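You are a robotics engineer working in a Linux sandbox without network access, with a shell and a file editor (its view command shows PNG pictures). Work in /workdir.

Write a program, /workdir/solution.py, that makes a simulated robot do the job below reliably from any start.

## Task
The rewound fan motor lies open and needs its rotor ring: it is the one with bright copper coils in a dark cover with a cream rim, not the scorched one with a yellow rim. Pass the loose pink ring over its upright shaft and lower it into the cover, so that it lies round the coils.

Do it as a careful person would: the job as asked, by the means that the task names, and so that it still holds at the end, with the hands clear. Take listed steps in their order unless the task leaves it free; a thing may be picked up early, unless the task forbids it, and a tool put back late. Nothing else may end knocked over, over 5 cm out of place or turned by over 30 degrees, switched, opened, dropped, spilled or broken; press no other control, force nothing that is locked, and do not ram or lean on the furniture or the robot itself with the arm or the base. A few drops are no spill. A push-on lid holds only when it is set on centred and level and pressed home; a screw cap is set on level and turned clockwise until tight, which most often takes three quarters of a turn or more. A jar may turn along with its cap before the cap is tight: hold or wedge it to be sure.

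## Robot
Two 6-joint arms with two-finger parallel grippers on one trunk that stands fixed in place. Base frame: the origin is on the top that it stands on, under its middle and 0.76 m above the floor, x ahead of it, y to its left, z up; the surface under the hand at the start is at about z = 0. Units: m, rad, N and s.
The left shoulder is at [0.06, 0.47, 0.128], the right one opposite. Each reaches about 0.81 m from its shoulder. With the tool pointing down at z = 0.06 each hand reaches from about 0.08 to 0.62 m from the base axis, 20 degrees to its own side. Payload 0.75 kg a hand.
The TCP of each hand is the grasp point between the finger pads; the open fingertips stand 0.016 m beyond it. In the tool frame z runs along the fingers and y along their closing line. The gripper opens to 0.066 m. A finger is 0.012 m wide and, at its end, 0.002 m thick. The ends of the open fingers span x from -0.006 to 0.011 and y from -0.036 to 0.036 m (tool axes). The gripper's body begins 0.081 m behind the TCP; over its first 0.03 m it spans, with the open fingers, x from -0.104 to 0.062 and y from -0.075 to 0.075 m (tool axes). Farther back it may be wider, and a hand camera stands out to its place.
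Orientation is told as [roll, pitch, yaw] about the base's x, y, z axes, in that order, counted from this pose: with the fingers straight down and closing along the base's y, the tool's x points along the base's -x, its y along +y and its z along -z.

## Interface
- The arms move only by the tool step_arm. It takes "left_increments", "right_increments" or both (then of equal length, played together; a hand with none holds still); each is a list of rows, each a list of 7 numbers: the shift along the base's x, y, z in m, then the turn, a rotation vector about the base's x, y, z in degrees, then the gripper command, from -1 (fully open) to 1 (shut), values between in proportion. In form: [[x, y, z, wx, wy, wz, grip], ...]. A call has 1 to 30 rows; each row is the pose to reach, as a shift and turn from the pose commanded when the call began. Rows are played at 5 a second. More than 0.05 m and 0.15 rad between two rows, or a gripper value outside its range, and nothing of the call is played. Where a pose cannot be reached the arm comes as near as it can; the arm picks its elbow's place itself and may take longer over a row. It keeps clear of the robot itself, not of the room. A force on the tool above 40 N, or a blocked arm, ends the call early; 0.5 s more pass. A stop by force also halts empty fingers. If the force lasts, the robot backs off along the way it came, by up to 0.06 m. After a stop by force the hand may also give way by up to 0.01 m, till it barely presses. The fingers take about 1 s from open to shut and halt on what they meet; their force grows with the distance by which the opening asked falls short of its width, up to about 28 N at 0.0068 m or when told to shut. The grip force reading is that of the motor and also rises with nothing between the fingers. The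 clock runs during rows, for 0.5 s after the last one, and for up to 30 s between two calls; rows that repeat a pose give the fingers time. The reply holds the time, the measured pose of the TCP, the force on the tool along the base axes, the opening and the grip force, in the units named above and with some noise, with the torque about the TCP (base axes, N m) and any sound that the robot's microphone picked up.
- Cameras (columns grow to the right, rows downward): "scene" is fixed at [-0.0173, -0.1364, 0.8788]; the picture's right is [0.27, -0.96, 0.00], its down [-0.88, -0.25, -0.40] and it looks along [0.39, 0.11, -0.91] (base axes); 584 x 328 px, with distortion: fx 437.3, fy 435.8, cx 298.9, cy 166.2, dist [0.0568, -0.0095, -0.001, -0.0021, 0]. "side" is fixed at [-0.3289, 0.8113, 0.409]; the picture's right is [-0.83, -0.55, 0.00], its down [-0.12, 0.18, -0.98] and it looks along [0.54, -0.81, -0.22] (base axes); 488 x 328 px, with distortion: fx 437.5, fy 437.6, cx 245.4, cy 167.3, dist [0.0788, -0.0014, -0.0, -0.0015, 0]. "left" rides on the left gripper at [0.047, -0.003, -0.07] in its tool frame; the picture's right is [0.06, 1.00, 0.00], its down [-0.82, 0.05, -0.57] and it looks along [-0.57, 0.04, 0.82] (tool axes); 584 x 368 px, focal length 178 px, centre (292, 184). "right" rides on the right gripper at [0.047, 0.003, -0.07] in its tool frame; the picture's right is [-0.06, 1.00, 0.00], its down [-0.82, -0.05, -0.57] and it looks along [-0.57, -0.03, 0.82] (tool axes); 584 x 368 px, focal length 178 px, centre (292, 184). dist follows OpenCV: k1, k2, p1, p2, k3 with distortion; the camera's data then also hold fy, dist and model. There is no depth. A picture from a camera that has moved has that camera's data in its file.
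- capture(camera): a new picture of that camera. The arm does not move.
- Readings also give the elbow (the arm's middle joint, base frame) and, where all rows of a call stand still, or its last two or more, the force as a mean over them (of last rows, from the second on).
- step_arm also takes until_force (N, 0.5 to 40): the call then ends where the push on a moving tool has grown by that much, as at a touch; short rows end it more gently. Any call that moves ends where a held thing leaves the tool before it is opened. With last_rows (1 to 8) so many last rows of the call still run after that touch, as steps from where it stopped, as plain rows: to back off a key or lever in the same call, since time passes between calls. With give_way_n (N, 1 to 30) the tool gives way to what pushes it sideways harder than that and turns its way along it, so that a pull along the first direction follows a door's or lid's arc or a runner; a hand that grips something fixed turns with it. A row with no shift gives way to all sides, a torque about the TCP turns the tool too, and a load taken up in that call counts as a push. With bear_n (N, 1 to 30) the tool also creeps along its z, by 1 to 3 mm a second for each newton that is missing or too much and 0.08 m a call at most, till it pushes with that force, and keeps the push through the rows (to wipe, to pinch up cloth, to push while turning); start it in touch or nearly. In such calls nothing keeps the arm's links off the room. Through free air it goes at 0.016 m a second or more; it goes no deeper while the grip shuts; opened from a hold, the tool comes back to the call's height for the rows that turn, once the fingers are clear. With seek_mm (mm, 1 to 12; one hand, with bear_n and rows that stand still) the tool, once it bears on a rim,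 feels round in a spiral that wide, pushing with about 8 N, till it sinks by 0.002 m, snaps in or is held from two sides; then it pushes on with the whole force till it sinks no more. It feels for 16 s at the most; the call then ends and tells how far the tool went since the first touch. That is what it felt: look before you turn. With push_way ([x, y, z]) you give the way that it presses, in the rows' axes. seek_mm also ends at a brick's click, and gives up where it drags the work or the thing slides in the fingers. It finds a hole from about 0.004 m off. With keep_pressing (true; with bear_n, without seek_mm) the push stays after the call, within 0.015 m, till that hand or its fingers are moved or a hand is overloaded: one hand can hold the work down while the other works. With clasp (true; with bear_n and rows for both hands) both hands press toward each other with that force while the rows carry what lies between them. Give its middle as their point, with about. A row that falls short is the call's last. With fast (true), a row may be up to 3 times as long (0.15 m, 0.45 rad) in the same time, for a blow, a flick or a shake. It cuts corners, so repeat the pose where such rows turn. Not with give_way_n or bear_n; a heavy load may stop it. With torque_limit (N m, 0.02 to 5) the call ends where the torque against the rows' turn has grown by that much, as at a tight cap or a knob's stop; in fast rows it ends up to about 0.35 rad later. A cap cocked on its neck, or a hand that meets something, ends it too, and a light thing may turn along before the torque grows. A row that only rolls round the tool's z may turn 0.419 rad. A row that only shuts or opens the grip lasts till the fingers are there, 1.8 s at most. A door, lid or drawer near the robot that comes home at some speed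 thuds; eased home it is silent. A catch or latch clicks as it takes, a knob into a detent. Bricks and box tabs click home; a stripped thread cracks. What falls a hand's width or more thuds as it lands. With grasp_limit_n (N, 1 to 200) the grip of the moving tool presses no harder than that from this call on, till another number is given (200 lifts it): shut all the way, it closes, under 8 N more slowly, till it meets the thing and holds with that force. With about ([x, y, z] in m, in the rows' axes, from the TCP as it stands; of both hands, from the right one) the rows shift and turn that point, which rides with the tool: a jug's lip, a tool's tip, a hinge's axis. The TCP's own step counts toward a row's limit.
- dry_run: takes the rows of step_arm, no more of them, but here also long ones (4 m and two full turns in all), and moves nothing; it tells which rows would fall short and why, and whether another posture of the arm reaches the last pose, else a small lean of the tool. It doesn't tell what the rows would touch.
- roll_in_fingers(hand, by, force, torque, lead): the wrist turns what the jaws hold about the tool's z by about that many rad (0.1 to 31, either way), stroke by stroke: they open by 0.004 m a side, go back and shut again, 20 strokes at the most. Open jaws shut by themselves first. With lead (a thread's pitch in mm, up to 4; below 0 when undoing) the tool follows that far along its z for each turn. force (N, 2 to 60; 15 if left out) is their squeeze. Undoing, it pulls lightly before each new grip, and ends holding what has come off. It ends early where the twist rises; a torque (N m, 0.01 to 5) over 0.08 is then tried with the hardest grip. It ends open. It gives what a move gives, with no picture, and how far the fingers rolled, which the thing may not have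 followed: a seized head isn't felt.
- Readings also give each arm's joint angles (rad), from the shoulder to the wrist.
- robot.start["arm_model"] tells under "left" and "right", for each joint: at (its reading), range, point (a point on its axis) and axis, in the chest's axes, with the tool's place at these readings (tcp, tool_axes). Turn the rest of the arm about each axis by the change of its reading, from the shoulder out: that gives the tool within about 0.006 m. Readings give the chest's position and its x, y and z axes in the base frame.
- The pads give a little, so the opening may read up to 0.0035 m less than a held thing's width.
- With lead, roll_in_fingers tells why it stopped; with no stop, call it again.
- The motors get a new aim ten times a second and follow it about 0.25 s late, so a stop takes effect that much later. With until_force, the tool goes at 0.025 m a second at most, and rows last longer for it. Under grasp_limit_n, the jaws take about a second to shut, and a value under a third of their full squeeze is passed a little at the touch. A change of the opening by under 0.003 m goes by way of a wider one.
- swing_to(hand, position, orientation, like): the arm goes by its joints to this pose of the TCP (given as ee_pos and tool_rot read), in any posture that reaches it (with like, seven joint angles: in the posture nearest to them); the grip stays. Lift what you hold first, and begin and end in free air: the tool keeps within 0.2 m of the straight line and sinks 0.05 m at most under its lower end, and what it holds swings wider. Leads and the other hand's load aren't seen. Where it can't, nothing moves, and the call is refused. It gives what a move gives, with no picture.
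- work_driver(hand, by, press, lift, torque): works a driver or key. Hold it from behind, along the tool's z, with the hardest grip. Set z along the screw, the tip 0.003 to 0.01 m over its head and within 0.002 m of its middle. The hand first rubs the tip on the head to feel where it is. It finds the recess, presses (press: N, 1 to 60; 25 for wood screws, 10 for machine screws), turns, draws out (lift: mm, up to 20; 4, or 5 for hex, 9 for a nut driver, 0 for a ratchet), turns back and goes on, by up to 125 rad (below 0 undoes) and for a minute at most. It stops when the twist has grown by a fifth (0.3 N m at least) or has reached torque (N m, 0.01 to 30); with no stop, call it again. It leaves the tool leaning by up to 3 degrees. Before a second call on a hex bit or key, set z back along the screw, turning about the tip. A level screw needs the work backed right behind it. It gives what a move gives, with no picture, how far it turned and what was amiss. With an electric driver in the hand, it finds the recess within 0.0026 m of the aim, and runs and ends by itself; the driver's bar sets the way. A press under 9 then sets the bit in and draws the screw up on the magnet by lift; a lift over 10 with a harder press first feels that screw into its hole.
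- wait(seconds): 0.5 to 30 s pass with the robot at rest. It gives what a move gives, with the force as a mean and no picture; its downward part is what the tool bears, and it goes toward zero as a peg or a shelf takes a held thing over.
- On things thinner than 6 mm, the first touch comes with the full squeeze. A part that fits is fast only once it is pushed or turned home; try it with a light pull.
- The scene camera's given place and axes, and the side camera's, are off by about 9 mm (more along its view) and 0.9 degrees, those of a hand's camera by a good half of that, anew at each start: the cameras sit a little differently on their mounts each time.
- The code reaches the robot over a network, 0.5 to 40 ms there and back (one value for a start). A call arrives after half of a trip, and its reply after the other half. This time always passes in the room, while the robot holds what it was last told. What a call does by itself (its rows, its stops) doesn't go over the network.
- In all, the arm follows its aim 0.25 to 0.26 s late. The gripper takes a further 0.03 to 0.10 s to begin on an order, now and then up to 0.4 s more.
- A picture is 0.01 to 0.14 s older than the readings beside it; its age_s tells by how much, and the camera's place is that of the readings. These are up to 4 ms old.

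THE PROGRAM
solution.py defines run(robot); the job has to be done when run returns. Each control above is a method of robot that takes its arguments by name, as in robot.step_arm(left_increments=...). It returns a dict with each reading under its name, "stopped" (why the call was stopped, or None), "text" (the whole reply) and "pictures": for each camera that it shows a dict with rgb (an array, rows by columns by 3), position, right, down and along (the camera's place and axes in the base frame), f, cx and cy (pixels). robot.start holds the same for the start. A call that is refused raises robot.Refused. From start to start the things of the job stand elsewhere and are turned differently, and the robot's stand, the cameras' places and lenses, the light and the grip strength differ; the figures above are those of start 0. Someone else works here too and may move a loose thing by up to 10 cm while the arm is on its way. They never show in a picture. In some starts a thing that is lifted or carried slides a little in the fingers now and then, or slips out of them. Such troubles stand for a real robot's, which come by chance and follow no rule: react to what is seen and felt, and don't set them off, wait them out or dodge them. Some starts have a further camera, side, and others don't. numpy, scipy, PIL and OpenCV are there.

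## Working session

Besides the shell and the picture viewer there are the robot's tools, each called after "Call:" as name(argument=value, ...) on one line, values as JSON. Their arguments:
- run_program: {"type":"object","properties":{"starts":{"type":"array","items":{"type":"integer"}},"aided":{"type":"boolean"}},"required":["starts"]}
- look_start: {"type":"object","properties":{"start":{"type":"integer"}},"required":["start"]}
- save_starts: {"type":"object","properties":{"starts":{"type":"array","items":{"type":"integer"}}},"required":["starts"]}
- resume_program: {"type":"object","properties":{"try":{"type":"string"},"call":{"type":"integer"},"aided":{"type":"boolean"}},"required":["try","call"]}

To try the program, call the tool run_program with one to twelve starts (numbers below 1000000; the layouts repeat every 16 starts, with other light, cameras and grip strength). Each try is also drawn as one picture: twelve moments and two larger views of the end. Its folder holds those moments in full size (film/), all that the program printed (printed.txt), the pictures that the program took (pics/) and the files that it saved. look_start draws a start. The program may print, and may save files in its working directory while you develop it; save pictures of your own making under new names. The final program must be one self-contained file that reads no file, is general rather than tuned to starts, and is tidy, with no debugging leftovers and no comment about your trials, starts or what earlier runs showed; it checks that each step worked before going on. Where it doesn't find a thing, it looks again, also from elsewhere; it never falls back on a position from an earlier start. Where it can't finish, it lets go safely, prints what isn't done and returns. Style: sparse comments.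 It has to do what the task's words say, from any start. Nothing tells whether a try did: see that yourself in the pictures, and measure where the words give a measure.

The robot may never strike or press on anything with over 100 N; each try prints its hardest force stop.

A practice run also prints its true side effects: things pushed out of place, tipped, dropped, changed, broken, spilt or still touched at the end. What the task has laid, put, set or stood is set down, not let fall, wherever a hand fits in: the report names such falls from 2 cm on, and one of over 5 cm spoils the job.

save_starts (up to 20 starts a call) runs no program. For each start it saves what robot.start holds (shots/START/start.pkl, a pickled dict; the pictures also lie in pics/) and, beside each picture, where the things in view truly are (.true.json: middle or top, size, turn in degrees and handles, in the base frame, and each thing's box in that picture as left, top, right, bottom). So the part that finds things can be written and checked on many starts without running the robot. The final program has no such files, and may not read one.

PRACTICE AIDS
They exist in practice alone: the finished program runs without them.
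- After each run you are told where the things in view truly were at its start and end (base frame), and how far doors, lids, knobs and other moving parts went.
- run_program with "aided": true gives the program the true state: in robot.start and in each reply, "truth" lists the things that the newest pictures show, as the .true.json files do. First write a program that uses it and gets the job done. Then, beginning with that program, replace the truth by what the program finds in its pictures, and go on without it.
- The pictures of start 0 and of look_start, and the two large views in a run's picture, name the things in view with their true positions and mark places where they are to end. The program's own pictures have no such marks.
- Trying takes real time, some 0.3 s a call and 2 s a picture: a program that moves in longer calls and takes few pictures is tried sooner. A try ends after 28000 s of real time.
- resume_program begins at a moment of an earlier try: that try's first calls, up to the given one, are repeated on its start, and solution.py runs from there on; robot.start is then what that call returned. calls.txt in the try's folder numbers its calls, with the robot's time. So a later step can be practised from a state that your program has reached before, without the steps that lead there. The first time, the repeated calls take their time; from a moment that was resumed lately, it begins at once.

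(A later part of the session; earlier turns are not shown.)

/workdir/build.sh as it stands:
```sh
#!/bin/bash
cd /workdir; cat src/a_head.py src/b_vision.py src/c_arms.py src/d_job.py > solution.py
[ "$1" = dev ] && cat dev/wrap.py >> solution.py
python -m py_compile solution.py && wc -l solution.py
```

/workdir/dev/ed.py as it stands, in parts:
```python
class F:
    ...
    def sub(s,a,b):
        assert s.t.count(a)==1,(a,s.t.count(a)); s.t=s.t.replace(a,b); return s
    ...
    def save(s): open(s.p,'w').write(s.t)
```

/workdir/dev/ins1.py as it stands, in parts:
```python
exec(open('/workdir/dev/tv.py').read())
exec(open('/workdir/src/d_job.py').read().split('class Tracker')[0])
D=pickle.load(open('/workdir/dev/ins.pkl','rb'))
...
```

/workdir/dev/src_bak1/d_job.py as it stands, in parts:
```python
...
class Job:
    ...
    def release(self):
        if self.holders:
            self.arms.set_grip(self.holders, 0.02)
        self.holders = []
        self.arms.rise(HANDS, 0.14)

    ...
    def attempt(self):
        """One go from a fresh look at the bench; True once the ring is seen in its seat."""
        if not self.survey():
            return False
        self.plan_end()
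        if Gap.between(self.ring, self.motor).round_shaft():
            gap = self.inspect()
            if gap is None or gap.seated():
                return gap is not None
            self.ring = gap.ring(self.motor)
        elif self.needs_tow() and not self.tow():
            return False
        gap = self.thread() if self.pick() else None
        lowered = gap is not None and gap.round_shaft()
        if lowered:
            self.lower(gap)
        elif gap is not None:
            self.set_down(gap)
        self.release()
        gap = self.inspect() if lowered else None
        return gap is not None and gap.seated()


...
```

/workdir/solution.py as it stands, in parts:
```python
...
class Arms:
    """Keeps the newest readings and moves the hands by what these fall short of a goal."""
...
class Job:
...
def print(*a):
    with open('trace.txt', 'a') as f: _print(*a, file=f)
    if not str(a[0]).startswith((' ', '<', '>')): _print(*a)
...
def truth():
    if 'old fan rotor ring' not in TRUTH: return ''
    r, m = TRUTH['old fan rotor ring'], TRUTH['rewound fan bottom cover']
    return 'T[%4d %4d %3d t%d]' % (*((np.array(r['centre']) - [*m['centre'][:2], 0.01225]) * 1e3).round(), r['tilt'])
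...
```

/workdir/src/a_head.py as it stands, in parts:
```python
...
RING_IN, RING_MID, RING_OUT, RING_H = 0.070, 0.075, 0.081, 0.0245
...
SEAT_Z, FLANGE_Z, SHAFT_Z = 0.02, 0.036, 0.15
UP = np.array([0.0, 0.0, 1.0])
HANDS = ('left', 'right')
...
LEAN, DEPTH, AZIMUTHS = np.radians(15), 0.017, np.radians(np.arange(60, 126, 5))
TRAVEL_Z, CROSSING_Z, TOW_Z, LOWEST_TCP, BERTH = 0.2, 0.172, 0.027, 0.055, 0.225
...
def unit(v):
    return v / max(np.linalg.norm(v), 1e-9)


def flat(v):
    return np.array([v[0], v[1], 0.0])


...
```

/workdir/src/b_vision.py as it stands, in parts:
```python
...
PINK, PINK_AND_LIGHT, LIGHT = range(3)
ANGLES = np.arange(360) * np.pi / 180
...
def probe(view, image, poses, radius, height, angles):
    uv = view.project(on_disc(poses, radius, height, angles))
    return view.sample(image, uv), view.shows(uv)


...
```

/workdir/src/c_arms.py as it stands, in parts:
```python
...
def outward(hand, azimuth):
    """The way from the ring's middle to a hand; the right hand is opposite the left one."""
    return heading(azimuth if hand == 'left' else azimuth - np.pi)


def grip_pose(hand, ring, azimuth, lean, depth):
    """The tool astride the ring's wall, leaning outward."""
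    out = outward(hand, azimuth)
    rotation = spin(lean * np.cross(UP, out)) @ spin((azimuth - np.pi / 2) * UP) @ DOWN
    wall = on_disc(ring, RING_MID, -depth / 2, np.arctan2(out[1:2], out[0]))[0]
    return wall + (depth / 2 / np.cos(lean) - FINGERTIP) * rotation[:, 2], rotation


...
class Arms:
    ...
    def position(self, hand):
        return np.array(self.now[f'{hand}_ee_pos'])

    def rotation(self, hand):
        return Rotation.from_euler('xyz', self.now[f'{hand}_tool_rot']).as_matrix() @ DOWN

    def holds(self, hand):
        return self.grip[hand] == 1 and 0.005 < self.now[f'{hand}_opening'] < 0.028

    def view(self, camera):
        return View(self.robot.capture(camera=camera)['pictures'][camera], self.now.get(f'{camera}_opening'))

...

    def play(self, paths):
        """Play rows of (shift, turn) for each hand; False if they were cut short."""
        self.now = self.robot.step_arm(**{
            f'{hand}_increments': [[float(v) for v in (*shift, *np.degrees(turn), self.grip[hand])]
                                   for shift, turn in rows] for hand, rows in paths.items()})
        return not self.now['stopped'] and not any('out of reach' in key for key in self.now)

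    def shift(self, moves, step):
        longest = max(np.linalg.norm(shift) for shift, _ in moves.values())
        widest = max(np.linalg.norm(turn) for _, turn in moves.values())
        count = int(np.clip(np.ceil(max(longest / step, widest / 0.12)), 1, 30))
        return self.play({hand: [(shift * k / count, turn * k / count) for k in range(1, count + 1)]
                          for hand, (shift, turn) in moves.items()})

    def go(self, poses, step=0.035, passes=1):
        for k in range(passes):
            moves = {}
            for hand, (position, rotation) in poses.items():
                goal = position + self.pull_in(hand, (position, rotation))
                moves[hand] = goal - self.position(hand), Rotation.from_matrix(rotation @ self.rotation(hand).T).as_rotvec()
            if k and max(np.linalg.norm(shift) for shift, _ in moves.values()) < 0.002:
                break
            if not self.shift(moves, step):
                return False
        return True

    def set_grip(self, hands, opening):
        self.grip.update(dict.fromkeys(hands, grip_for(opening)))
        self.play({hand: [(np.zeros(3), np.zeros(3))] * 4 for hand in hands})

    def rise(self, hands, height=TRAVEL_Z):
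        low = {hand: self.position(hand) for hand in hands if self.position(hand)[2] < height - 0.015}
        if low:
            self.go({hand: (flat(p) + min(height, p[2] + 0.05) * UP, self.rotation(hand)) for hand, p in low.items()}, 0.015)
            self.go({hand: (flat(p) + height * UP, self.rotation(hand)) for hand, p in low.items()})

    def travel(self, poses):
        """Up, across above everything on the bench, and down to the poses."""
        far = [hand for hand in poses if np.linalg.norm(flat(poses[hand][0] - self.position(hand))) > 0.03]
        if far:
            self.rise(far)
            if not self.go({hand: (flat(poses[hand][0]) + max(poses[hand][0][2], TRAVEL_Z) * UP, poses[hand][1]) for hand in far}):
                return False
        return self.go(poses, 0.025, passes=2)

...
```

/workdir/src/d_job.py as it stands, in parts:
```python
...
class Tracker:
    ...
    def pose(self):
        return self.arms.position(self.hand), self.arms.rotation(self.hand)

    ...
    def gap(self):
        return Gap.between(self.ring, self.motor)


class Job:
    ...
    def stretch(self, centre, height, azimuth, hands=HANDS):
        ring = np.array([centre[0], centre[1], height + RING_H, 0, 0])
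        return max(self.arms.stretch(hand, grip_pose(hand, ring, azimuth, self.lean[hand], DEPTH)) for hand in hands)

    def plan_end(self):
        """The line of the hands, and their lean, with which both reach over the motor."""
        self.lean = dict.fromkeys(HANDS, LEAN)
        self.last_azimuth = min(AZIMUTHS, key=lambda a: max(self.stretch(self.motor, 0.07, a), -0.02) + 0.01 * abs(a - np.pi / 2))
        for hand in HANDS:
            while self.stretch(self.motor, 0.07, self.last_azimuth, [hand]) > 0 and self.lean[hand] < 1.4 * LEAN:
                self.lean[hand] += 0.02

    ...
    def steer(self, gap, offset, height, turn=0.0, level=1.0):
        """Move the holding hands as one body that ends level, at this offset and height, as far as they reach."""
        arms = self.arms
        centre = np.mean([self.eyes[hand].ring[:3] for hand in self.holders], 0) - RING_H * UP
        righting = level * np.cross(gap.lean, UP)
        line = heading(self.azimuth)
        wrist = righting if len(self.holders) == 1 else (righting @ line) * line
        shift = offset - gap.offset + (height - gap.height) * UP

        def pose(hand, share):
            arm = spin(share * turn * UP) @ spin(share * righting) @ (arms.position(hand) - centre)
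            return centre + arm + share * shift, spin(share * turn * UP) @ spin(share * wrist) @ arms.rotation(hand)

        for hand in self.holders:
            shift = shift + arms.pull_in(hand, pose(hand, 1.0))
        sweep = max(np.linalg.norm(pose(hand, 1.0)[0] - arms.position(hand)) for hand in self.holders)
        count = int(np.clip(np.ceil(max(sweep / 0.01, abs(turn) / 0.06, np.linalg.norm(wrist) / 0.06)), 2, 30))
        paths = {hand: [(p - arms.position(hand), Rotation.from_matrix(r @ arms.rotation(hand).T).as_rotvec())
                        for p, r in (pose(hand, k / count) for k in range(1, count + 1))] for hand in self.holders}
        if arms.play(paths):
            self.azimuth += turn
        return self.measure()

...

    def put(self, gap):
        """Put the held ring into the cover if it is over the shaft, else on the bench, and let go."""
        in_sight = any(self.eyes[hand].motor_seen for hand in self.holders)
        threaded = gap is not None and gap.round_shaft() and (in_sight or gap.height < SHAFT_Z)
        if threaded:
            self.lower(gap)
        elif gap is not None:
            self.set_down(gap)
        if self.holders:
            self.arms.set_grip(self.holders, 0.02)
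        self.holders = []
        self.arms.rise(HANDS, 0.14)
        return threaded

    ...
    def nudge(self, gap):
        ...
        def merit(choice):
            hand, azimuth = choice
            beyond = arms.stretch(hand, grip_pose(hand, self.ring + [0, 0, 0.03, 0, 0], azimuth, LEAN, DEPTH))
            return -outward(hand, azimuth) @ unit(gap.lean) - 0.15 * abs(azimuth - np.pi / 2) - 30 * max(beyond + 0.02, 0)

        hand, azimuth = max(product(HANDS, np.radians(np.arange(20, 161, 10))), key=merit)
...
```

```bash
cd /workdir; cat src/b_vision.py
```

```text
# A disc's pose is [x, y, z, nx, ny]: the middle of its top face and the slopes of its normal.

def normal(pose):
    return unit(np.array([pose[3], pose[4], 1.0]))


def disc_pose(centre, n):
    return np.array([*centre, n[0] / n[2], n[1] / n[2]])


def tilt(pose):
    return np.degrees(np.arctan(np.hypot(pose[3], pose[4])))


def on_disc(pose, radius, height, angle):
    pose = np.asarray(pose, float)[..., None, :]
    n = np.concatenate([pose[..., 3:], np.ones_like(pose[..., :1])], -1)
    n /= np.linalg.norm(n, axis=-1, keepdims=True)
    a = np.array([1.0, 0.0, 0.0]) - n[..., :1] * n
    a /= np.linalg.norm(a, axis=-1, keepdims=True)
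    radius, height, angle = (np.asarray(v)[..., None] for v in (radius, height, angle))
    return pose[..., :3] + height * n + radius * (np.cos(angle) * a + np.sin(angle) * np.cross(n, a))


class View:
    """One picture with its camera, white-balanced on the bench and split into a few channels."""

    def __init__(self, picture, opening=None):
        self.eye = np.array(picture['position'], float)
        self.axes = np.array([picture['right'], picture['down'], picture['along']], float)
        self.focal = np.array([picture['f'], picture.get('fy', picture['f'])], float)
        self.middle = np.array([picture['cx'], picture['cy']], float)
        self.dist = picture.get('dist')
        rgb = cv2.GaussianBlur(np.asarray(picture['rgb'], np.float32), (0, 0), 0.7)
        self.free = np.ones(rgb.shape[:2], bool)
        self.free[:3] = self.free[-3:] = self.free[:, :3] = self.free[:, -3:] = False
        if opening is not None:
            v, u = np.indices(self.free.shape)
            beside = np.abs(u - self.middle[0]) - 5 * opening * self.focal[0]
            self.free[v > self.middle[1] - 34 + 0.45 * np.clip(beside - 8, 0, 45) + np.maximum(beside - 200, 0)] = False
        top, low = rgb.max(2), rgb.min(2)
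        pale = (low > 0.7 * top) & (top > 0.5 * np.percentile(top, 95)) & (top < 250)
        white = np.median(rgb[pale], 0) if pale.sum() > 500 else np.full(3, 180.0)
        self.rgb = rgb / white.astype(np.float32)
        r, g, b = np.moveaxis(self.rgb, 2, 0)
        level = (r + g + b) / 3
        self.light = np.log(level + 0.15)
        self.pink = np.clip((r - g + 4 * np.minimum(b - g, 0)) / (level + 0.25), 0, 0.3)
        self.copper = np.clip(np.minimum(r - g, 2.5 * (g - b)), 0, 0.3)
        self.channels = [self.pink, self.pink + 0.12 * self.light, 0.3 * self.light]

    def project(self, points):
        d = (points - self.eye) @ self.axes.T
        xy = d[..., :2] / np.maximum(d[..., 2:], 1e-3)
        if self.dist is not None:
            k1, k2, p1, p2, k3 = self.dist
            x, y = xy[..., 0], xy[..., 1]
            r2 = np.minimum(x * x + y * y, 2.0)
            gain = 1 + r2 * (k1 + r2 * (k2 + r2 * k3))
            xy = np.stack([x * gain + 2 * p1 * x * y + p2 * (r2 + 2 * x * x),
                           y * gain + 2 * p2 * x * y + p1 * (r2 + 2 * y * y)], -1)
        return self.middle + self.focal * xy

    @staticmethod
    def sample(image, uv):
        uv = np.clip(uv, -10, 5000).astype(np.float32)
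        rows = uv.reshape(-1, uv.shape[-2], 2)
        parts = [cv2.remap(image, part[..., 0], part[..., 1], cv2.INTER_LINEAR)
                 for part in np.array_split(rows, len(rows) // 30000 + 1)]
        return np.concatenate(parts).reshape(uv.shape[:-1] + image.shape[2:])

    def shows(self, uv):
        index = np.clip(np.rint(uv), 0, np.array(self.free.shape[::-1]) - 1).astype(int)
        return self.free[index[..., 1], index[..., 0]]

    def behind_ring(self, points, ring):
        n = normal(ring)
        rise = (self.eye - ring[:3]) @ n
        drop = np.maximum((self.eye - points) @ n, 1e-4)
        share = (rise + np.linspace(0, RING_H, 9)[:, None]) / drop
        off = self.eye + share[..., None] * (points - self.eye) - ring[:3]
        radius = np.linalg.norm(off - (off @ n)[..., None] * n, axis=-1)
        return ((np.abs(radius - RING_MID) < 0.009) & (share < 1)).any(0)


PINK, PINK_AND_LIGHT, LIGHT = range(3)
ANGLES = np.arange(360) * np.pi / 180


def edge_rows(radius, height, outward, channel, angles):
    """Rows of radius, height, angle, sign of the channel's outward step, channel."""
    return np.column_stack(np.broadcast_arrays(radius, height, angles, outward, channel))


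def circle_frames(view, pose, radius, height, angle):
    """Pixels of points on circles, their outward normals in the picture and their spacing."""
    uv = view.project(on_disc(pose, radius, height, angle))
    tangent = view.project(on_disc(pose, radius, height, angle + ANGLES[1])) - uv
    length = np.linalg.norm(tangent, axis=1) + 1e-9
    across = tangent[:, ::-1] * [1, -1] / length[:, None]
    outward = view.project(on_disc(pose, radius + 0.001, height, angle)) - uv
    return uv, across * np.sign((across * outward).sum(1, keepdims=True)), length


def ring_edges(view, pose):
    rows = []
    for side, top, lip in ((1, TOP_OUT, LIP_OUT), (-1, TOP_IN, LIP_IN)):
        uv, across, _ = circle_frames(view, pose, *top, ANGLES)
        lip_px = side * ((view.project(on_disc(pose, *lip, ANGLES)) - uv) * across).sum(1)
        rows += [edge_rows(*top, -side, PINK_AND_LIGHT, ANGLES[lip_px <= 0]),
                 edge_rows(*lip, -side, PINK, ANGLES[lip_px > 0]),
                 edge_rows(*top, -side, LIGHT, ANGLES[lip_px > 4])]
    wide = ANGLES[lip_px > 4]
    return np.concatenate(rows + [edge_rows(*FOOT_TOP, -1, PINK, wide), edge_rows(*FOOT_END, 1, PINK, wide)])


def face_edges(view, pose):
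    """All that shows of a ring down in the dark cover: its bright top face."""
    return np.concatenate([edge_rows(0.08, 0.0, -1, LIGHT, ANGLES), edge_rows(RING_IN, 0.0, 1, LIGHT, ANGLES)])


def motor_edges(view, pose, ring=None):
    rows = np.concatenate([edge_rows(COVER_R, 0.0, 1, LIGHT, ANGLES), edge_rows(WELL_R, 0.0, 1, LIGHT, ANGLES)])
    points = on_disc(pose, *rows[:, :3].T)
    ray = points - view.eye
    shaft = pose[:3] + np.linspace(0.03, SHAFT_Z - FLANGE_Z, 12)[:, None] * normal(pose) - view.eye
    along = (shaft @ ray.T) / (ray * ray).sum(1)
    hidden = (np.linalg.norm(shaft[:, None] - along[..., None] * ray, axis=-1) < 0.012).any(0)
    if ring is not None:
        hidden |= view.behind_ring(points, ring)
    return rows[~hidden]


def edge_frames(view, pose, rows):
    """The rows in view, thinned to even steps in the picture."""
    uv, across, length = circle_frames(view, pose, *rows[:, :3].T)
    spaced = np.diff(np.floor(np.cumsum(np.minimum(0.4 * length, 1))), prepend=0) > 0
    seen = view.shows(uv) & spaced
    return rows[seen], uv[seen], across[seen]


def match_edges(view, rows, uv, across, reach):
    steps = np.arange(-reach - 1.5, reach + 1.6, 0.5)
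    line = uv[:, None] + steps[:, None] * across[:, None]
    profile = np.choose(rows[:, 4:].astype(int), [view.sample(c, line) for c in view.channels])
    rise = rows[:, 3:4] * (profile[:, 4:] - profile[:, :-4])
    steps = steps[2:-2]
    best = np.argmax(rise[:, 1:-1] * np.exp(-0.5 * (steps[1:-1] / reach) ** 2), 1) + 1
    before, peak, after = (rise[np.arange(len(rows)), best + k] for k in (-1, 0, 1))
    found = (peak > 0.02) & (peak >= before) & (peak >= after)
    offset = steps[best] + 0.25 * (before - after) / np.minimum(before - 2 * peak + after, -1e-6)
    return found, uv + offset[:, None] * across


class Fit:
    def __init__(self, pose, support=0.0, count=0, info=None):
        self.pose, self.support, self.count, self.info = pose, support, count, info


def fit_disc(view, edges, pose, spread, reaches=(8, 5, 3, 2, 2), prior=None):
    """Move a disc onto the picture's edges; spread is how far it may lie from the prior."""
    pose = np.array(pose, float)
    prior = pose.copy() if prior is None else prior
    for reach in reaches:
        rows, uv, across = edge_frames(view, pose, edges(view, pose))
        if len(rows) < 20:
            return Fit(pose)
        found, hits = match_edges(view, rows, uv, across, reach)
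        soft = max(0.6, reach / 4)

        def misses(p):
            return ((view.project(on_disc(p, *rows[found, :3].T)) - hits[found]) * across[found]).sum(1)

        def cost(p):
            miss = misses(p) / soft
            return np.concatenate([0.4 * np.sign(miss) * np.sqrt(np.log1p(miss ** 2)), (p - prior) / spread])

        result = least_squares(cost, pose, x_scale=[1e-3] * 3 + [1e-2] * 2, max_nfev=15)
        pose = result.x
    count = int((np.abs(misses(pose)) < 1.2).sum())
    return Fit(pose, count / len(rows), count, result.jac.T @ result.jac)


def probe(view, image, poses, radius, height, angles):
    uv = view.project(on_disc(poses, radius, height, angles))
    return view.sample(image, uv), view.shows(uv)


def ring_score(view, poses):
    """How much pinker than their sides the top face and the foot of each guessed ring are."""
    angles, guess = ANGLES[::9], poses.mean(0)
    top = on_disc(guess, RING_MID, 0.0, angles)
    facing = ((view.eye - top) * (top - guess[:3])).sum(1) / (RING_MID * np.linalg.norm(view.eye - top, axis=1))
    face, seen = probe(view, view.pink, poses, RING_MID, 0.0, angles)
    outside = probe(view, view.pink, poses, RING_OUT + 0.003, np.where(facing > 0.2, -0.008, 0.0), angles)[0]
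    inside = probe(view, view.pink, poses, RING_IN - 0.003, np.where(facing < -0.2, -0.008, 0.0), angles)[0]
    score = (seen * (face - 0.75 * (outside + inside))).sum(1)
    far = angles[facing < -0.5]
    if len(far):
        foot, seen = probe(view, view.pink, poses, RING_IN, -0.0225, far)
        sides = sum(probe(view, view.pink, poses, RING_IN, height, far)[0] for height in (-0.014, -0.031))
        score += (seen * (foot - 0.75 * sides)).sum(1)
    return score / (0.3 * len(angles))


def face_score(view, poses):
    (face, seen), (outside, _), (inside, _) = (probe(view, view.channels[PINK_AND_LIGHT], poses, radius, 0.0, ANGLES[::9])
                                               for radius in (RING_MID, RING_OUT + 0.003, RING_IN - 0.003))
    return 4 * (seen * np.clip(face - np.maximum(outside, inside), -0.1, 0.25)).mean(1)


def motor_score(view, poses, ring=None):
    """How well each guess has a dark flange on a lighter ground and copper inside."""
    angles, guess = ANGLES[::9], poses.mean(0)
    flange = probe(view, view.light, poses, 0.091, 0.0, angles)[0]
    ground, seen = probe(view, view.light, poses, 0.105, 0.0, angles)
    coils, coils_seen = probe(view, view.copper, poses, 0.053, 0.013, angles)
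    if ring is not None:
        seen &= ~view.behind_ring(on_disc(guess, COVER_R, 0.0, angles), ring)
    return (seen * np.clip(ground - flange, -0.2, 0.5) + coils_seen * np.minimum(coils, 0.15) * 3).mean(1)


def search(view, score, prior, spread):
    """Narrow a cloud of guesses round the prior down to the one that scores best."""
    rng = np.random.default_rng(0)
    mean, cover = prior, np.diag(spread ** 2)
    for count in (4000, 1500, 1000, 1000):
        poses = rng.multivariate_normal(mean, cover, count)
        value = score(view, poses) - 0.004 * (((poses - prior) / spread) ** 2).sum(1)
        best = poses[np.argsort(-value)[:30]]
        mean, cover = best.mean(0), 1.5 * np.cov(best.T)
    return best[0]


def locate(view, score, edges, prior, spread):
    prior, spread = np.array(prior, float), np.array(spread, float)
    starts = (search(view, score, prior, spread), prior)
    return max((fit_disc(view, edges, start, spread, prior=prior) for start in starts), key=lambda fit: fit.count)


def locate_ring(view, prior, spread):
    return locate(view, ring_score, ring_edges, prior, spread)


def locate_motor(view, prior, spread, ring=None):
    return locate(view, partial(motor_score, ring=ring), partial(motor_edges, ring=ring), prior, spread)


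def round_marks(view, image, height, band, blanks, count):
    """Where a plan view at that height shows a bright band of these radii between blank ones."""
    cell = 0.004
    x, y = np.meshgrid(np.arange(-0.1, 0.8, cell), np.arange(-0.8, 0.8, cell), indexing='ij')
    uv = view.project(np.stack([x, y, np.full_like(x, height)], -1))
    plan = view.sample(image, uv) * view.shows(uv)
    radius = cell * np.hypot(*(np.indices((53, 53)) - 26))
    masks = [(radius > low) & (radius < high) for low, high in (band, *blanks)]
    kernel = masks[0] / masks[0].sum() - sum(mask / mask.sum() for mask in masks[1:]) / len(blanks)
    score = cv2.filter2D(plan, -1, kernel.astype(np.float32), borderType=cv2.BORDER_CONSTANT)
    for _ in range(count):
        at = np.unravel_index(np.argmax(score), score.shape)
        if score[at] < 0.015:
            return
        yield np.array([x[at], y[at]])
        score[np.hypot(x - x[at], y - y[at]) < 0.08] = 0


def is_ring(fit):
    return fit.support > 0.4 and fit.count > 70 or fit.support > 0.25 and fit.count > 135


def is_motor(fit):
    return fit.support > 0.55 and fit.count > 60


def find_ring(view, spread):
    """The ring anywhere in the picture, on the bench or on top of something."""
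    fits = [locate_ring(view, [*xy, height, 0, 0], spread)
            for height in (RING_H, 0.06)
            for xy in round_marks(view, view.pink, height, (0.07, 0.081), ((0.056, 0.066), (0.085, 0.095)), 1)]
    fits = [fit for fit in fits if fit.support > 0.45 and fit.count > 70]
    return max(fits, key=lambda fit: fit.count).pose if fits else None


def colours(view, pose, radius, height):
    uv = view.project(on_disc(pose, radius, height, ANGLES))
    return view.sample(view.rgb, uv), view.shows(uv)


def is_rewound(view, pose):
    """Bright copper coils, and a rim that is cream rather than yellow."""
    coils = np.concatenate([rgb[seen] for rgb, seen in (colours(view, pose, r, 0.013) for r in (0.04, 0.047, 0.054))])
    rims = [colours(view, pose, r, h) for r, h in ((0.098, 0.0), (0.0995, 0.0), (0.1, -0.003))]
    yellow = np.max([(rgb[:, 1] - rgb[:, 2]) / (rgb.mean(1) + 0.15) for rgb, _ in rims], 0)[rims[0][1]]
    return (len(coils) > 200 and len(yellow) > 60 and np.percentile(coils[:, 0] - coils[:, 2], 90) > 0.455
            and np.percentile(yellow, 80) < 0.16)


def find_motor(view, spread):
    for xy in round_marks(view, view.copper, 0.05, (0.03, 0.062), ((0.075, 0.1),), 3):
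        fit = locate_motor(view, [*xy, FLANGE_Z, 0, 0], spread)
        if is_motor(fit) and is_rewound(view, fit.pose):
            return fit.pose
    return None
```

```bash
cd /workdir; grep -n "def lower" -A32 dev/src_bak1/d_job.py; cat dev/ed.py; cat dev/wrap.py; cat dev/res.sh; cat dev/rel.py; ls runs | tail -30
```

```text
317:    def lower(self, gap):
318-        """Centre the ring on the way down and ease it into the groove round the coils."""
319-        centre = np.zeros(3)
320-        if gap.height < 0.06:
321-            gap = self.move(gap, gap.offset, 0.07)
322-        for _ in range(12):
323-            if gap is None or gap.height < 0.046 or gap.height < 0.057 and gap.distance < 0.0012:
324-                break
325-            floor = 0.054 if gap.distance < 0.008 else 0.07
326-            height = max(floor, 0.025 + 0.45 * gap.height) if gap.height > floor + 0.003 else gap.height - 0.0015
327-            gap = self.move(gap, centre, height)
328-        if gap is not None:
329-            room = np.mean([self.arms.position(hand)[2] for hand in self.holders]) - LOWEST_TCP
330-            gap = self.move(gap, centre, np.clip(gap.height - room, 0.024, 0.036))
331-        for _ in range(4):
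332-            if gap is None or gap.height < STATOR_Z - 0.0025 or gap.distance < 0.0012:
333-                break
334-            gap = self.move(gap, centre, gap.height - 0.001, level=0.0)
335-
336-    def set_down(self, gap):
337-        """Lay a ring that could not be brought over the shaft back on the bench."""
338-        for height in (gap.height, 0.03, 0.0):
339-            if gap is not None:
340-                gap = self.steer(gap, flat(self.staging() - self.motor), height)
341-
342-    def release(self):
343-        if self.holders:
344-            self.arms.set_grip(self.holders, 0.02)
345-        self.holders = []
346-        self.arms.rise(HANDS, 0.14)
347-
348-    def inspect(self):
349-        """Look down from both sides on the ring that lies about the shaft; None if it isn't seen there."""
class F:
    def __init__(s,p): s.p='/workdir/'+p; s.t=open(s.p).read()
    def sub(s,a,b):
        assert s.t.count(a)==1,(a,s.t.count(a)); s.t=s.t.replace(a,b); return s
    def span(s,a,b,new):
        i=s.t.index(a); j=s.t.index(b,i) if b else len(s.t); s.t=s.t[:i]+new+s.t[j:]; return s
    def save(s): open(s.p,'w').write(s.t)


# ---- development wrapper
import pickle, traceback
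np.set_printoptions(precision=1, suppress=True, linewidth=200)
LOG, TRUTH, FITS = [], {}, []
_print = print
def print(*a):
    with open('trace.txt', 'a') as f: _print(*a, file=f)
    if not str(a[0]).startswith((' ', '<', '>')): _print(*a)
class Spy:
    def __init__(s, robot):
        s.r = robot; s.start = robot.start; s.Refused = robot.Refused; s.n = 0; s.note('start', robot.start)
    def note(s, tag, rep):
        for t in rep.get('truth') or []: TRUTH[t['name']] = t
        LOG.append((tag, dict(rep)))
        if rep.get('stopped'): print('   #%d stop:' % s.n, rep['stopped'][:90])
        for k in rep:
            if 'out of reach' in k: print('   #%d' % s.n, k)
        return rep
    def __getattr__(s, name):
        def call(**kw):
            s.n += 1
            return s.note(name, getattr(s.r, name)(**kw))
        return call
def truth():
    if 'old fan rotor ring' not in TRUTH: return ''
    r, m = TRUTH['old fan rotor ring'], TRUTH['rewound fan bottom cover']
    return 'T[%4d %4d %3d t%d]' % (*((np.array(r['centre']) - [*m['centre'][:2], 0.01225]) * 1e3).round(), r['tilt'])
def sg(g): return 'None' if g is None else '[%.1f %.1f %.1f l%.1f,%.1f]' % (*g.offset[:2] * 1e3, g.height * 1e3, *np.degrees(g.lean[:2]))
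_lr, _lm = locate_ring, locate_motor
def locate_ring(*a, **k):
    f = _lr(*a, **k); FITS.append('r%.2f/%d' % (f.support, f.count)); return f
def locate_motor(*a, **k):
    f = _lm(*a, **k); FITS.append('m%.2f/%d' % (f.support, f.count)); return f
_look = Tracker.look
def look(s, *a, **k):
    del FITS[:]; ok = _look(s, *a, **k); n = s.arms.now; h = s.hand
    LOG[-1][1]['fit'] = (s.ring.copy(), s.motor.copy(), ok, s.motor_seen)
    print('  #%d %s %s %s %s z%.0f o%.1f F%s' % (s.arms.robot.n, h[0], truth(), sg(s.gap()), ' '.join(FITS), n[h + '_ee_pos'][2] * 1e3, n[h + '_opening'] * 1e3, np.round(n[h + '_ft_force']).astype(int)))
    return ok
Tracker.look = look
def traced(name):
    f = getattr(Job, name)
    def g(s, *a, **k):
        print('>', name, '#%d' % s.arms.robot.n, 't%.0f' % s.arms.now['clock']); r = f(s, *a, **k)
        print('<', name, sg(r) if isinstance(r, Gap) else r, 'az%.0f/%.0f' % (np.degrees(s.azimuth), np.degrees(s.last_azimuth)), s.holders); return r
    setattr(Job, name, g)
for n_ in ('survey', 'tow', 'grasp', 'thread', 'lower', 'inspect', 'set_down', 'rejoin', 'attempt', 'nudge'):
    if hasattr(Job, n_): traced(n_)
_run = run
def run(robot):
    try: _run(Spy(robot))
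    except Exception: print(traceback.format_exc()[-1500:])
    finally: pickle.dump(LOG, open('log.pkl', 'wb'))
#!/bin/bash
for d in "$@"; do echo "== $d: $(grep '^< attempt\|stop\|reach\|rejoin\|nudge' $d/trace.txt | cut -c1-70 | sed 's/ az.*//' | tr '\n' ';')"; grep '^< thread\|^< inspect' $d/trace.txt | sed 's/ az.*//' | tr '\n' ' '; grep -B2 '^< lower' $d/trace.txt | grep -o 'T\[[^]]*\]' | tail -1; done
import pickle,sys,numpy as np,re
from scipy.spatial.transform import Rotation
for run in sys.argv[1:]:
    L=pickle.load(open(run+'/log.pkl','rb')); tr=open(run+'/trace.txt').read().split('\n')
    k=[i for i,l in enumerate(tr) if l.startswith('< lower')]
    if not k: continue
    n=int([l for l in tr[:k[0]] if l.startswith('  #')][-1].split()[0][1:]); T={}; out=[]
    for i,(tag,r) in enumerate(L):
        T.update({t['name']:t for t in r.get('truth') or []})
        if n<=i<=n+3:
            m=np.array(T['rewound fan bottom cover']['centre']); g=T['old fan rotor ring']
            if i==n: m0=m
            if i==n+1 or i==n+2: out.append('z%d,%d o%.0f,%.0f Fz%d,%d ring%d t%d m%s'%(r['left_ee_pos'][2]*1e3,r['right_ee_pos'][2]*1e3,r['left_opening']*1e3,r['right_opening']*1e3,r['left_ft_force'][2],r['right_ft_force'][2],g['centre'][2]*1e3-12,g['tilt'],((m-m0)*1e3).round().astype(int).tolist()))
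    print(run[5:].replace('_start','_').ljust(7),' | '.join(out))
021_start2
021_start3
021_start4
021_start7
022_start2
022_start3
022_start4
022_start7
023_start12
023_start2
023_start3
023_start9
024_start12
025_start9
026_start7
027_start0
027_start1
027_start5
027_start6
027_start8
028_start8
029_start24
029_start40
029_start45
029_start46
029_start47
029_start8
030_start51
030_start61
030_start74
```

```bash
cd /workdir; cat runs/030_start74/printed.txt | tail -40; tail -25 runs/030_start74/calls.txt | cut -c1-400
```

```text
motor-like at 0.33 0.11 rewound False
motor-like at 0.61 -0.37 rewound False
motor-like at 0.61 -0.37 rewound False
Done: the ring lies in the cover, round the coils.
87 121.5 s step_arm
88 121.6 s capture
89 123.1 s capture
90 126.2 s step_arm
91 126.2 s capture
92 127.9 s capture
93 129.8 s capture
94 132.5 s step_arm
95 132.6 s capture
96 134.2 s capture
97 137.1 s step_arm
98 137.1 s capture
99 138.9 s capture
100 147.5 s step_arm
101 148.9 s step_arm
102 149.8 s step_arm
103 150.5 s step_arm
104 151.3 s step_arm
105 151.3 s capture
106 154.1 s capture
107 158.4 s step_arm
108 159.1 s step_arm
109 162.1 s step_arm
110 162.8 s step_arm
111 163.5 s step_arm
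```

```bash
cd /workdir; tail -45 runs/030_start74/trace.txt | cut -c1-200; python dev/rel.py runs/029* runs/030* runs/027* 2>&1; grep -n STATOR_Z dev/src_bak1/a_head.py
```

```text
> tow #34 t45
  #38 r T[ -56 -259   0 t0] [-48.5 -252.0 -8.0 l1.5,-1.4] r0.76/188 m0.79/126 z132 o0.1 F[-1 -2 -2]
  #41 r T[ -56 -259   0 t0] [-48.3 -252.7 -8.7 l0.8,-1.4] r0.74/251 m0.87/53 z75 o0.1 F[2 2 4]
< tow True az75/80 []
> grasp #49 t66
  #55 l T[-136 -178   0 t0] [-135.4 -188.7 -1.3 l1.0,0.2] r0.76/333 m0.00/0 z104 o44.1 F[ 1 -3  5]
  #56 r T[-136 -178   0 t0] [-129.9 -171.6 -5.4 l-0.3,-1.0] r0.79/335 m0.00/0 z102 o44.2 F[ -6 -11  -3]
  #59 l T[-136 -178   0 t0] [-133.6 -188.5 -1.6 l0.7,0.1] r0.77/447 m0.00/0 z62 o44.1 F[ 1 -3  5]
  #60 r T[-136 -178   0 t0] [-130.2 -171.3 -6.3 l0.0,-1.2] r0.77/425 m0.00/0 z62 o44.2 F[2 0 6]
  #64 l T[-136 -178   0 t0] [-132.1 -188.3 -2.1 l0.6,0.3] r0.62/305 m0.00/0 z23 o44.1 F[ 1 -2  5]
  #65 r T[-136 -178   0 t0] [-130.7 -172.1 -6.8 l0.1,-1.2] r0.60/297 m0.00/0 z23 o43.8 F[-1 -1  5]
< grasp True az105/80 ['left', 'right']
> thread #66 t87
  #67 l T[-135 -178   0 t0] [-131.1 -188.2 -2.5 l0.6,0.4] r0.59/267 m0.00/0 z19 o13.5 F[ 0  3 10]
  #68 r T[-135 -178   0 t0] [-130.1 -172.0 -6.7 l0.2,-1.2] r0.67/316 m0.00/0 z20 o14.1 F[ 2 -5 10]
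  #70 l T[-129 -161  69 t2] [-126.8 -172.4 65.5 l-0.0,2.2] r0.60/223 m0.00/0 z86 o10.8 F[  2  -3 -14]
  #71 r T[-128 -161  70 t2] [-123.4 -155.7 62.7 l-0.8,0.1] r0.69/359 m0.00/0 z98 o11.9 F[-2  0 -5]
  #73 l T[ -74  -99 180 t3] [-73.8 -98.7 177.0 l1.2,2.4] r0.68/266 m0.91/110 z203 o10.6 F[  0   2 -12]
  #74 r T[ -73  -98 180 t3] [-70.0 -100.4 174.2 l1.6,1.0] r0.71/373 m0.86/138 z217 o11.7 F[ -8 -20 -10]
  #76 l T[  -6   -4 178 t2] [-5.9 -4.6 178.1 l0.5,-2.8] r0.64/304 m0.93/204 z209 o11.7 F[ -1   4 -11]
  #77 r T[  -6   -3 179 t2] [-6.2 -3.1 179.5 l0.2,-1.8] r0.63/326 m0.87/186 z210 o10.1 F[-15 -29 -13]
< thread [-6.0 -3.8 178.8 l0.3,-2.3] az80/80 ['left', 'right']
> lower #77 t104
  #79 l T[  -4    3 106 t10] [-2.9 4.2 105.9 l-1.5,-10.1] r0.61/305 m0.90/209 z148 o13.7 F[2 2 2]
  #80 r T[  -4    2 106 t10] [-3.3 4.6 106.3 l-1.5,-9.6] r0.57/198 m0.83/205 z124 o9.3 F[11 21  4]
  #82 l T[  -1    1  73 t0] [-0.7 0.7 72.7 l-0.1,-0.0] r0.59/284 m0.91/203 z103 o11.5 F[2 0 4]
  #83 r T[  -1    1  72 t0] [-0.9 1.6 72.2 l-0.3,-0.0] r0.61/308 m0.82/184 z105 o10.9 F[ 8 15  2]
  #85 l T[  -1    0  57 t0] [-0.4 0.1 57.2 l-0.3,-0.2] r0.64/310 m0.89/151 z88 o11.4 F[2 1 3]
  #86 r T[  -1    0  57 t0] [-0.7 0.1 57.0 l-0.2,-0.1] r0.57/288 m0.79/112 z89 o10.9 F[ 9 17  0]
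  #88 l T[   0    0  55 t1] [0.2 -0.5 55.2 l-0.3,0.5] r0.63/302 m0.84/144 z85 o11.3 F[3 1 5]
  #89 r T[   0    0  55 t1] [-0.5 -0.7 55.1 l-0.0,0.9] r0.60/306 m0.72/70 z88 o11.0 F[ 7 13  0]
  #91 l T[   0    0  32 t4] [0.4 0.3 28.7 l0.1,0.8] r0.39/135 m0.77/30 z58 o10.8 F[ 2  3 15]
  #92 l T[   0   -1  32 t4] [1.6 0.2 29.8 l-0.6,1.5] r0.34/160 m0.64/25 z58 o10.8 F[ 2  3 15]
  #93 r T[   0   -1  31 t3] [4.7 -5.5 38.7 l-7.7,7.5] r0.32/174 m0.58/33 z70 o12.0 F[1 3 4]
  #95 l T[   0   -1  31 t3] [1.2 -0.2 31.0 l-0.2,2.5] r0.43/201 m0.74/28 z58 o10.8 F[10 -4 13]
  #96 r T[   0    0  31 t3] [4.7 -4.8 37.5 l-8.0,6.8] r0.33/182 m0.56/31 z68 o11.7 F[-4 -9  3]
  #98 l T[  -3    1  27 t3] [-3.6 3.1 28.2 l-0.2,2.3] r0.49/228 m0.89/34 z54 o10.8 F[ 5 -3  4]
  #99 r T[  -3    0  27 t3] [-0.6 -2.1 33.4 l-7.2,7.0] r0.33/178 m0.48/31 z64 o11.9 F[ -9 -17  -2]
< lower None az80/80 ['left', 'right']
> inspect #102 t150
  #105 l T[   1   -2  20 t0] [1.2 -2.2 19.9 l-0.3,0.6] r0.61/186 m0.92/111 m0.92/114 z164 o19.7 F[12 -9  2]
  #106 r T[   1   -2  20 t0] [1.1 -1.9 21.0 l-0.3,0.4] r0.52/156 m0.77/95 m0.77/95 z160 o19.9 F[ 7 14  0]
< inspect [1.2 -2.2 19.9 l-0.3,0.6] az80/80 []
< attempt None az80/80 []
Done: the ring lies in the cover, round the coils.
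029_24  z55,60 o20,20 Fz10,-2 ring20 t0 m[0, 1, 0] | z88,103 o20,20 Fz-7,-6 ring20 t0 m[0, 1, 0]
029_40  z54,55 o20,21 Fz6,3 ring20 t0 m[0, 0, 0] | z87,96 o20,20 Fz-8,-7 ring20 t0 m[0, 0, 0]
029_45  z58,59 o20,20 Fz11,9 ring27 t6 m[-1, 1, 0] | z85,83 o20,20 Fz-8,-7 ring27 t6 m[-2, 1, 0]
029_46  z57,57 o20,20 Fz0,0 ring20 t0 m[0, -1, 0] | z87,87 o20,20 Fz-8,-8 ring20 t0 m[0, -1, 0]
029_47  z58,56 o19,20 Fz9,8 ring20 t0 m[0, -1, 0] | z87,80 o20,20 Fz-7,-8 ring20 t0 m[0, -1, 0]
029_8   z55,55 o20,21 Fz4,0 ring20 t0 m[0, 0, 0] | z89,108 o19,21 Fz-8,-6 ring20 t0 m[0, 0, 0]
030_51  z55,59 o19,19 Fz4,7 ring20 t0 m[0, 0, 0] | z90,87 o20,20 Fz-8,-8 ring20 t0 m[0, 0, 0]
030_61  z58,59 o20,19 Fz13,9 ring20 t0 m[1, 0, 0] | z87,86 o21,20 Fz-8,-8 ring20 t0 m[1, 0, 0]
030_74  z53,63 o12,20 Fz0,0 ring23 t1 m[1, 2, 0] | z72,99 o12,20 Fz-23,-7 ring33 t6 m[-8, 10, 7]
027_0   z61,67 o20,19 Fz3,1 ring28 t6 m[0, 1, 0] | z90,99 o20,19 Fz-7,-8 ring28 t6 m[0, 1, 0]
027_1   z70,72 o20,20 Fz0,-2 ring20 t0 m[0, 0, 0] | z104,105 o20,20 Fz-8,-6 ring20 t0 m[0, 0, 0]
027_5   z61,66 o20,20 Fz3,2 ring40 t3 m[0, 0, 0] | z95,86 o20,20 Fz-9,-7 ring40 t3 m[0, 0, 0]
027_6   z62,65 o20,21 Fz4,3 ring39 t3 m[-1, -2, 0] | z95,99 o20,21 Fz-9,-6 ring39 t3 m[-1, -2, 0]
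15:SEAT_Z, FLANGE_Z, STATOR_Z, SHAFT_Z = 0.02, 0.036, 0.042, 0.15
```

```bash
cd /workdir; cat > /tmp/e.py <<'EOF'
import sys; sys.path.insert(0,'dev')
from ed import F
f=F('src/d_job.py')
f.sub("""        for _ in range(4):
            if gap is None or gap.height + gap.slant < FLANGE_Z + 0.003 or gap.distance < 0.0012:
                break
""","""        for _ in range(3):
            if gap is None or gap.height < FLANGE_Z + 0.0035 or gap.distance < 0.0012:
                break
""")
f.sub("""    def put(self, gap):""",'''    def release(self):
        """Open the fingers a little and lift them; where the cover blocks them, they take the ring higher first."""
        arms, hands, self.holders = self.arms, self.holders, []
        for retry in range(3 if hands else 0):
            if retry:
                arms.set_grip(hands, 0.0)
                arms.shift({hand: (0.009 * UP, np.zeros(3)) for hand in hands}, 0.003)
            arms.set_grip(hands, 0.02)
            if all(arms.opening(hand) > 0.016 for hand in hands):
                break
        arms.rise(HANDS, 0.14)

    def put(self, gap):''')
f.sub("""        if self.holders:
            self.arms.set_grip(self.holders, 0.02)
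        self.holders = []
        self.arms.rise(HANDS, 0.14)
        return threaded
""","""        self.release()
        return threaded
""")
f.save()
f=F('src/c_arms.py')
f.sub("""    def holds(self, hand):
        return self.grip[hand] == 1 and 0.005 < self.now[f'{hand}_opening'] < 0.028
""","""    def opening(self, hand):
        return self.now[f'{hand}_opening']

    def holds(self, hand):
        return self.grip[hand] == 1 and 0.005 < self.opening(hand) < 0.028
""")
f.save()
EOF
python /tmp/e.py; cat dev/scen.py; awk 'length>120{print FILENAME": "FNR": "length}' src/*.py; python -m pyflakes --version
```

```text
import pickle,sys
# usage: scen.py start:hands:step[:norejoin] ...   (step = number of the carry move after which the hands open)
M={}
for a in sys.argv[1:]:
    s,*r=a.split(':'); S=pickle.load(open(f'/workdir/shots/{s}/start.pkl','rb'))
    M[tuple(round(float(x),3) for x in S['pictures']['scene']['position'])]=r
print('''
SCEN = %r
_steer = Job.steer; CNT = [0]
def steer(s, gap, offset, height, *a, **k):
    sc = SCEN.get(tuple(round(float(x), 3) for x in s.arms.robot.start['pictures']['scene']['position']))
    CNT[0] += 1
    if sc and sc[0] == 'off' and not getattr(s, 'did', 0) and height < 0.1 and gap.distance < 0.07:
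        offset = np.array([float(sc[1]), float(sc[2]), 0]) / 1e3
        gap = _steer(s, gap, offset, 0.075); gap = _steer(s, gap, offset, float(sc[3]) / 1e3); s.did = 1
        s.arms.set_grip(s.holders, 0.02); s.holders = []; print('> TEST put off'); return None
    if sc and sc[0] == 'cock' and not getattr(s, 'did', 0) and height < 0.04 and gap.distance < 0.02:
        way = heading(np.radians(float(sc[1]))); gap = _steer(s, gap, 0.003 * way, 0.056)
        gap.lean = gap.lean + 0.09 * way; gap = _steer(s, gap, 0.0035 * way, 0.045)
        gap = _steer(s, gap, 0.004 * way, 0.033, level=0.0); s.did = 1
        s.arms.set_grip(s.holders, 0.02); s.holders = []; print('> TEST cocked'); return None
    if sc and sc[0] not in ('off', 'cock') and CNT[0] == int(sc[1]):
        m = s.measure
        def measure():
            s.measure = m; hands = [h for h in HANDS if h[0] in sc[0]]; print('> TEST drop', hands)
            s.arms.set_grip(hands, 0.03); s.arms.shift({h: (0.015 * UP, np.zeros(3)) for h in hands}, 0.01); s.arms.set_grip(hands, 0.0)
            if len(sc) > 2: s.arms.stretch0 = 1; s.rejoin = lambda g, h: (s.arms.rise([h], 0.26), s.arms.park([h]))
            return m()
        s.measure = measure
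    return _steer(s, gap, offset, height, *a, **k)
Job.steer = steer
'''%M)
src/b_vision.py: 208: 122
src/c_arms.py: 84: 124
src/c_arms.py: 98: 125
src/c_arms.py: 106: 131
src/d_job.py: 147: 130
src/d_job.py: 406: 122
python3.13: No module named pyflakes
```

```bash
cd /workdir; cat > /tmp/e.py <<'EOF'
import sys; sys.path.insert(0,'dev')
from ed import F
f=F('src/b_vision.py')
f.sub("""    (face, seen), (outside, _), (inside, _) = (probe(view, view.channels[PINK_AND_LIGHT], poses, radius, 0.0, ANGLES[::9])
                                               for radius in (RING_MID, RING_OUT + 0.003, RING_IN - 0.003))
""","""    image = view.channels[PINK_AND_LIGHT]
    (face, seen), (outside, _), (inside, _) = (probe(view, image, poses, radius, 0.0, ANGLES[::9])
                                               for radius in (RING_MID, RING_OUT + 0.003, RING_IN - 0.003))
""")
f.save()
f=F('src/c_arms.py')
f.sub("""                moves[hand] = goal - self.position(hand), Rotation.from_matrix(rotation @ self.rotation(hand).T).as_rotvec()
""","""                moves[hand] = self.way_to(hand, goal, rotation)
""")
f.sub("""    def play(self, paths):""","""    def way_to(self, hand, position, rotation):
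        return position - self.position(hand), Rotation.from_matrix(rotation @ self.rotation(hand).T).as_rotvec()

    def play(self, paths):""")
f.sub("""            self.go({hand: (flat(p) + min(height, p[2] + 0.05) * UP, self.rotation(hand)) for hand, p in low.items()}, 0.015)
""","""            self.go({hand: (flat(p) + min(height, p[2] + 0.05) * UP, self.rotation(hand))
                     for hand, p in low.items()}, 0.015)
""")
f.sub("""        far = [hand for hand in poses if np.linalg.norm(flat(poses[hand][0] - self.position(hand))) > 0.03]
        if far:
            self.rise(far)
            if not self.go({hand: (flat(poses[hand][0]) + max(poses[hand][0][2], TRAVEL_Z) * UP, poses[hand][1]) for hand in far}):
                return False
""","""        above = {hand: (flat(p) + max(p[2], TRAVEL_Z) * UP, rotation) for hand, (p, rotation) in poses.items()
                 if np.linalg.norm(flat(p - self.position(hand))) > 0.03}
        if above:
            self.rise(above)
            if not self.go(above):
                return False
""")
f.t=f.t.lstrip('\n')
f.t='\n\n'+f.t
f.save()
f=F('src/d_job.py')
f.sub("""        self.last_azimuth = min(AZIMUTHS, key=lambda a: max(self.stretch(self.motor, 0.07, a), -0.02) + 0.01 * abs(a - np.pi / 2))
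""","""        costs = [max(self.stretch(self.motor, 0.07, a), -0.02) + 0.01 * abs(a - np.pi / 2) for a in AZIMUTHS]
        self.last_azimuth = AZIMUTHS[np.argmin(costs)]
""")
f.sub("""            beyond = arms.stretch(hand, grip_pose(hand, self.ring + [0, 0, 0.03, 0, 0], azimuth, LEAN, DEPTH))
            return -outward(hand, azimuth) @ unit(gap.lean) - 0.15 * abs(azimuth - np.pi / 2) - 30 * max(beyond + 0.02, 0)
""","""            beyond = arms.stretch(hand, grip_pose(hand, self.ring + [0, 0, 0.03, 0, 0], azimuth, LEAN, DEPTH)) + 0.02
            return -outward(hand, azimuth) @ unit(gap.lean) - 0.15 * abs(azimuth - np.pi / 2) - 30 * max(beyond, 0)
""")
f.sub("""        paths = {hand: [(p - arms.position(hand), Rotation.from_matrix(r @ arms.rotation(hand).T).as_rotvec())
                        for p, r in (pose(hand, k / count) for k in range(1, count + 1))] for hand in self.holders}
""","""        paths = {hand: [arms.way_to(hand, *pose(hand, k / count)) for k in range(1, count + 1)]
                 for hand in self.holders}
""")
f.save()
f=F('src/a_head.py')
f.t=f.t.rstrip('\n')+'\n\n'
f.save()
EOF
python /tmp/e.py; ./build.sh; awk 'length>120{print FILENAME": "FNR": "length}' solution.py; python - <<'EOF'
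import ast,re
s=open('/workdir/solution.py').read(); t=ast.parse(s)
names=set()
for n in ast.walk(t):
    if isinstance(n,(ast.FunctionDef,ast.ClassDef)): names.add(n.name)
    if isinstance(n,ast.Name) and isinstance(n.ctx,ast.Store): names.add(n.id)
    if isinstance(n,ast.Attribute) and isinstance(n.ctx,ast.Store): names.add(n.attr)
    if isinstance(n,ast.alias): names.add(n.name)
    if isinstance(n,ast.arg): names.add(n.arg)
for n in sorted(names):
    if len(re.findall(r'\b'+re.escape(n)+r'\b',s))<2: print('unused',n)
print([i for i,m in enumerate(re.finditer(r'\n{4,}',s))])
EOF
sed -n 40,56p solution.py; grep -n -B5 -A2 "^def spin" solution.py;  grep -n -B5 -A2 "^class Gap" solution.py
```

```text
928 solution.py
unused numpy
unused run
[]
def flat(v):
    return np.array([v[0], v[1], 0.0])


def heading(angle):
    return np.array([np.cos(angle), np.sin(angle), 0.0])


# A disc's pose is [x, y, z, nx, ny]: the middle of its top face and the slopes of its normal.

def normal(pose):
    return unit(np.array([pose[3], pose[4], 1.0]))


def disc_pose(centre, n):
    return np.array([*centre, n[0] / n[2], n[1] / n[2]])

349-        if is_motor(fit) and is_rewound(view, fit.pose):
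350-            return fit.pose
351-    return None
352-
353-
354:def spin(vector):
355-    return Rotation.from_rotvec(vector).as_matrix()
356-
468-        poses = {hand: pose for hand, pose in poses.items() if np.linalg.norm(pose[0] - self.position(hand)) > 0.03}
469-        if poses:
470-            self.travel(poses)
471-
472-
473:class Gap:
474-    """Where the ring is against the motor: its lower face's offset and height, and its lean."""
475-
```

```bash
cd /workdir; cp -r src dev/src_bak2; ./build.sh dev; cat >> solution.py <<'EOF'
_lower0 = Job.lower
def _deep(s, gap):
    _lower0(s, gap)
    if s.holders and not getattr(s, 'did', 0):
        s.did = 1; a = s.arms
        a.shift({h: ((0.045 - a.position(h)[2]) * UP + 0.003 * outward(h, s.azimuth) * (h == 'left'), np.zeros(3)) for h in s.holders}, 0.003)
        print('> TEST deep', [round(a.position(h)[2] * 1e3) for h in HANDS], truth())
Job.lower = _deep
_sg = Arms.set_grip
def _set(s, hands, o):
    _sg(s, hands, o); print('  grip', o, [(round(s.position(h)[2] * 1e3), round(s.opening(h) * 1e3, 1)) for h in hands], truth())
Arms.set_grip = _set
EOF
python -m py_compile solution.py
```

```text
983 solution.py
```

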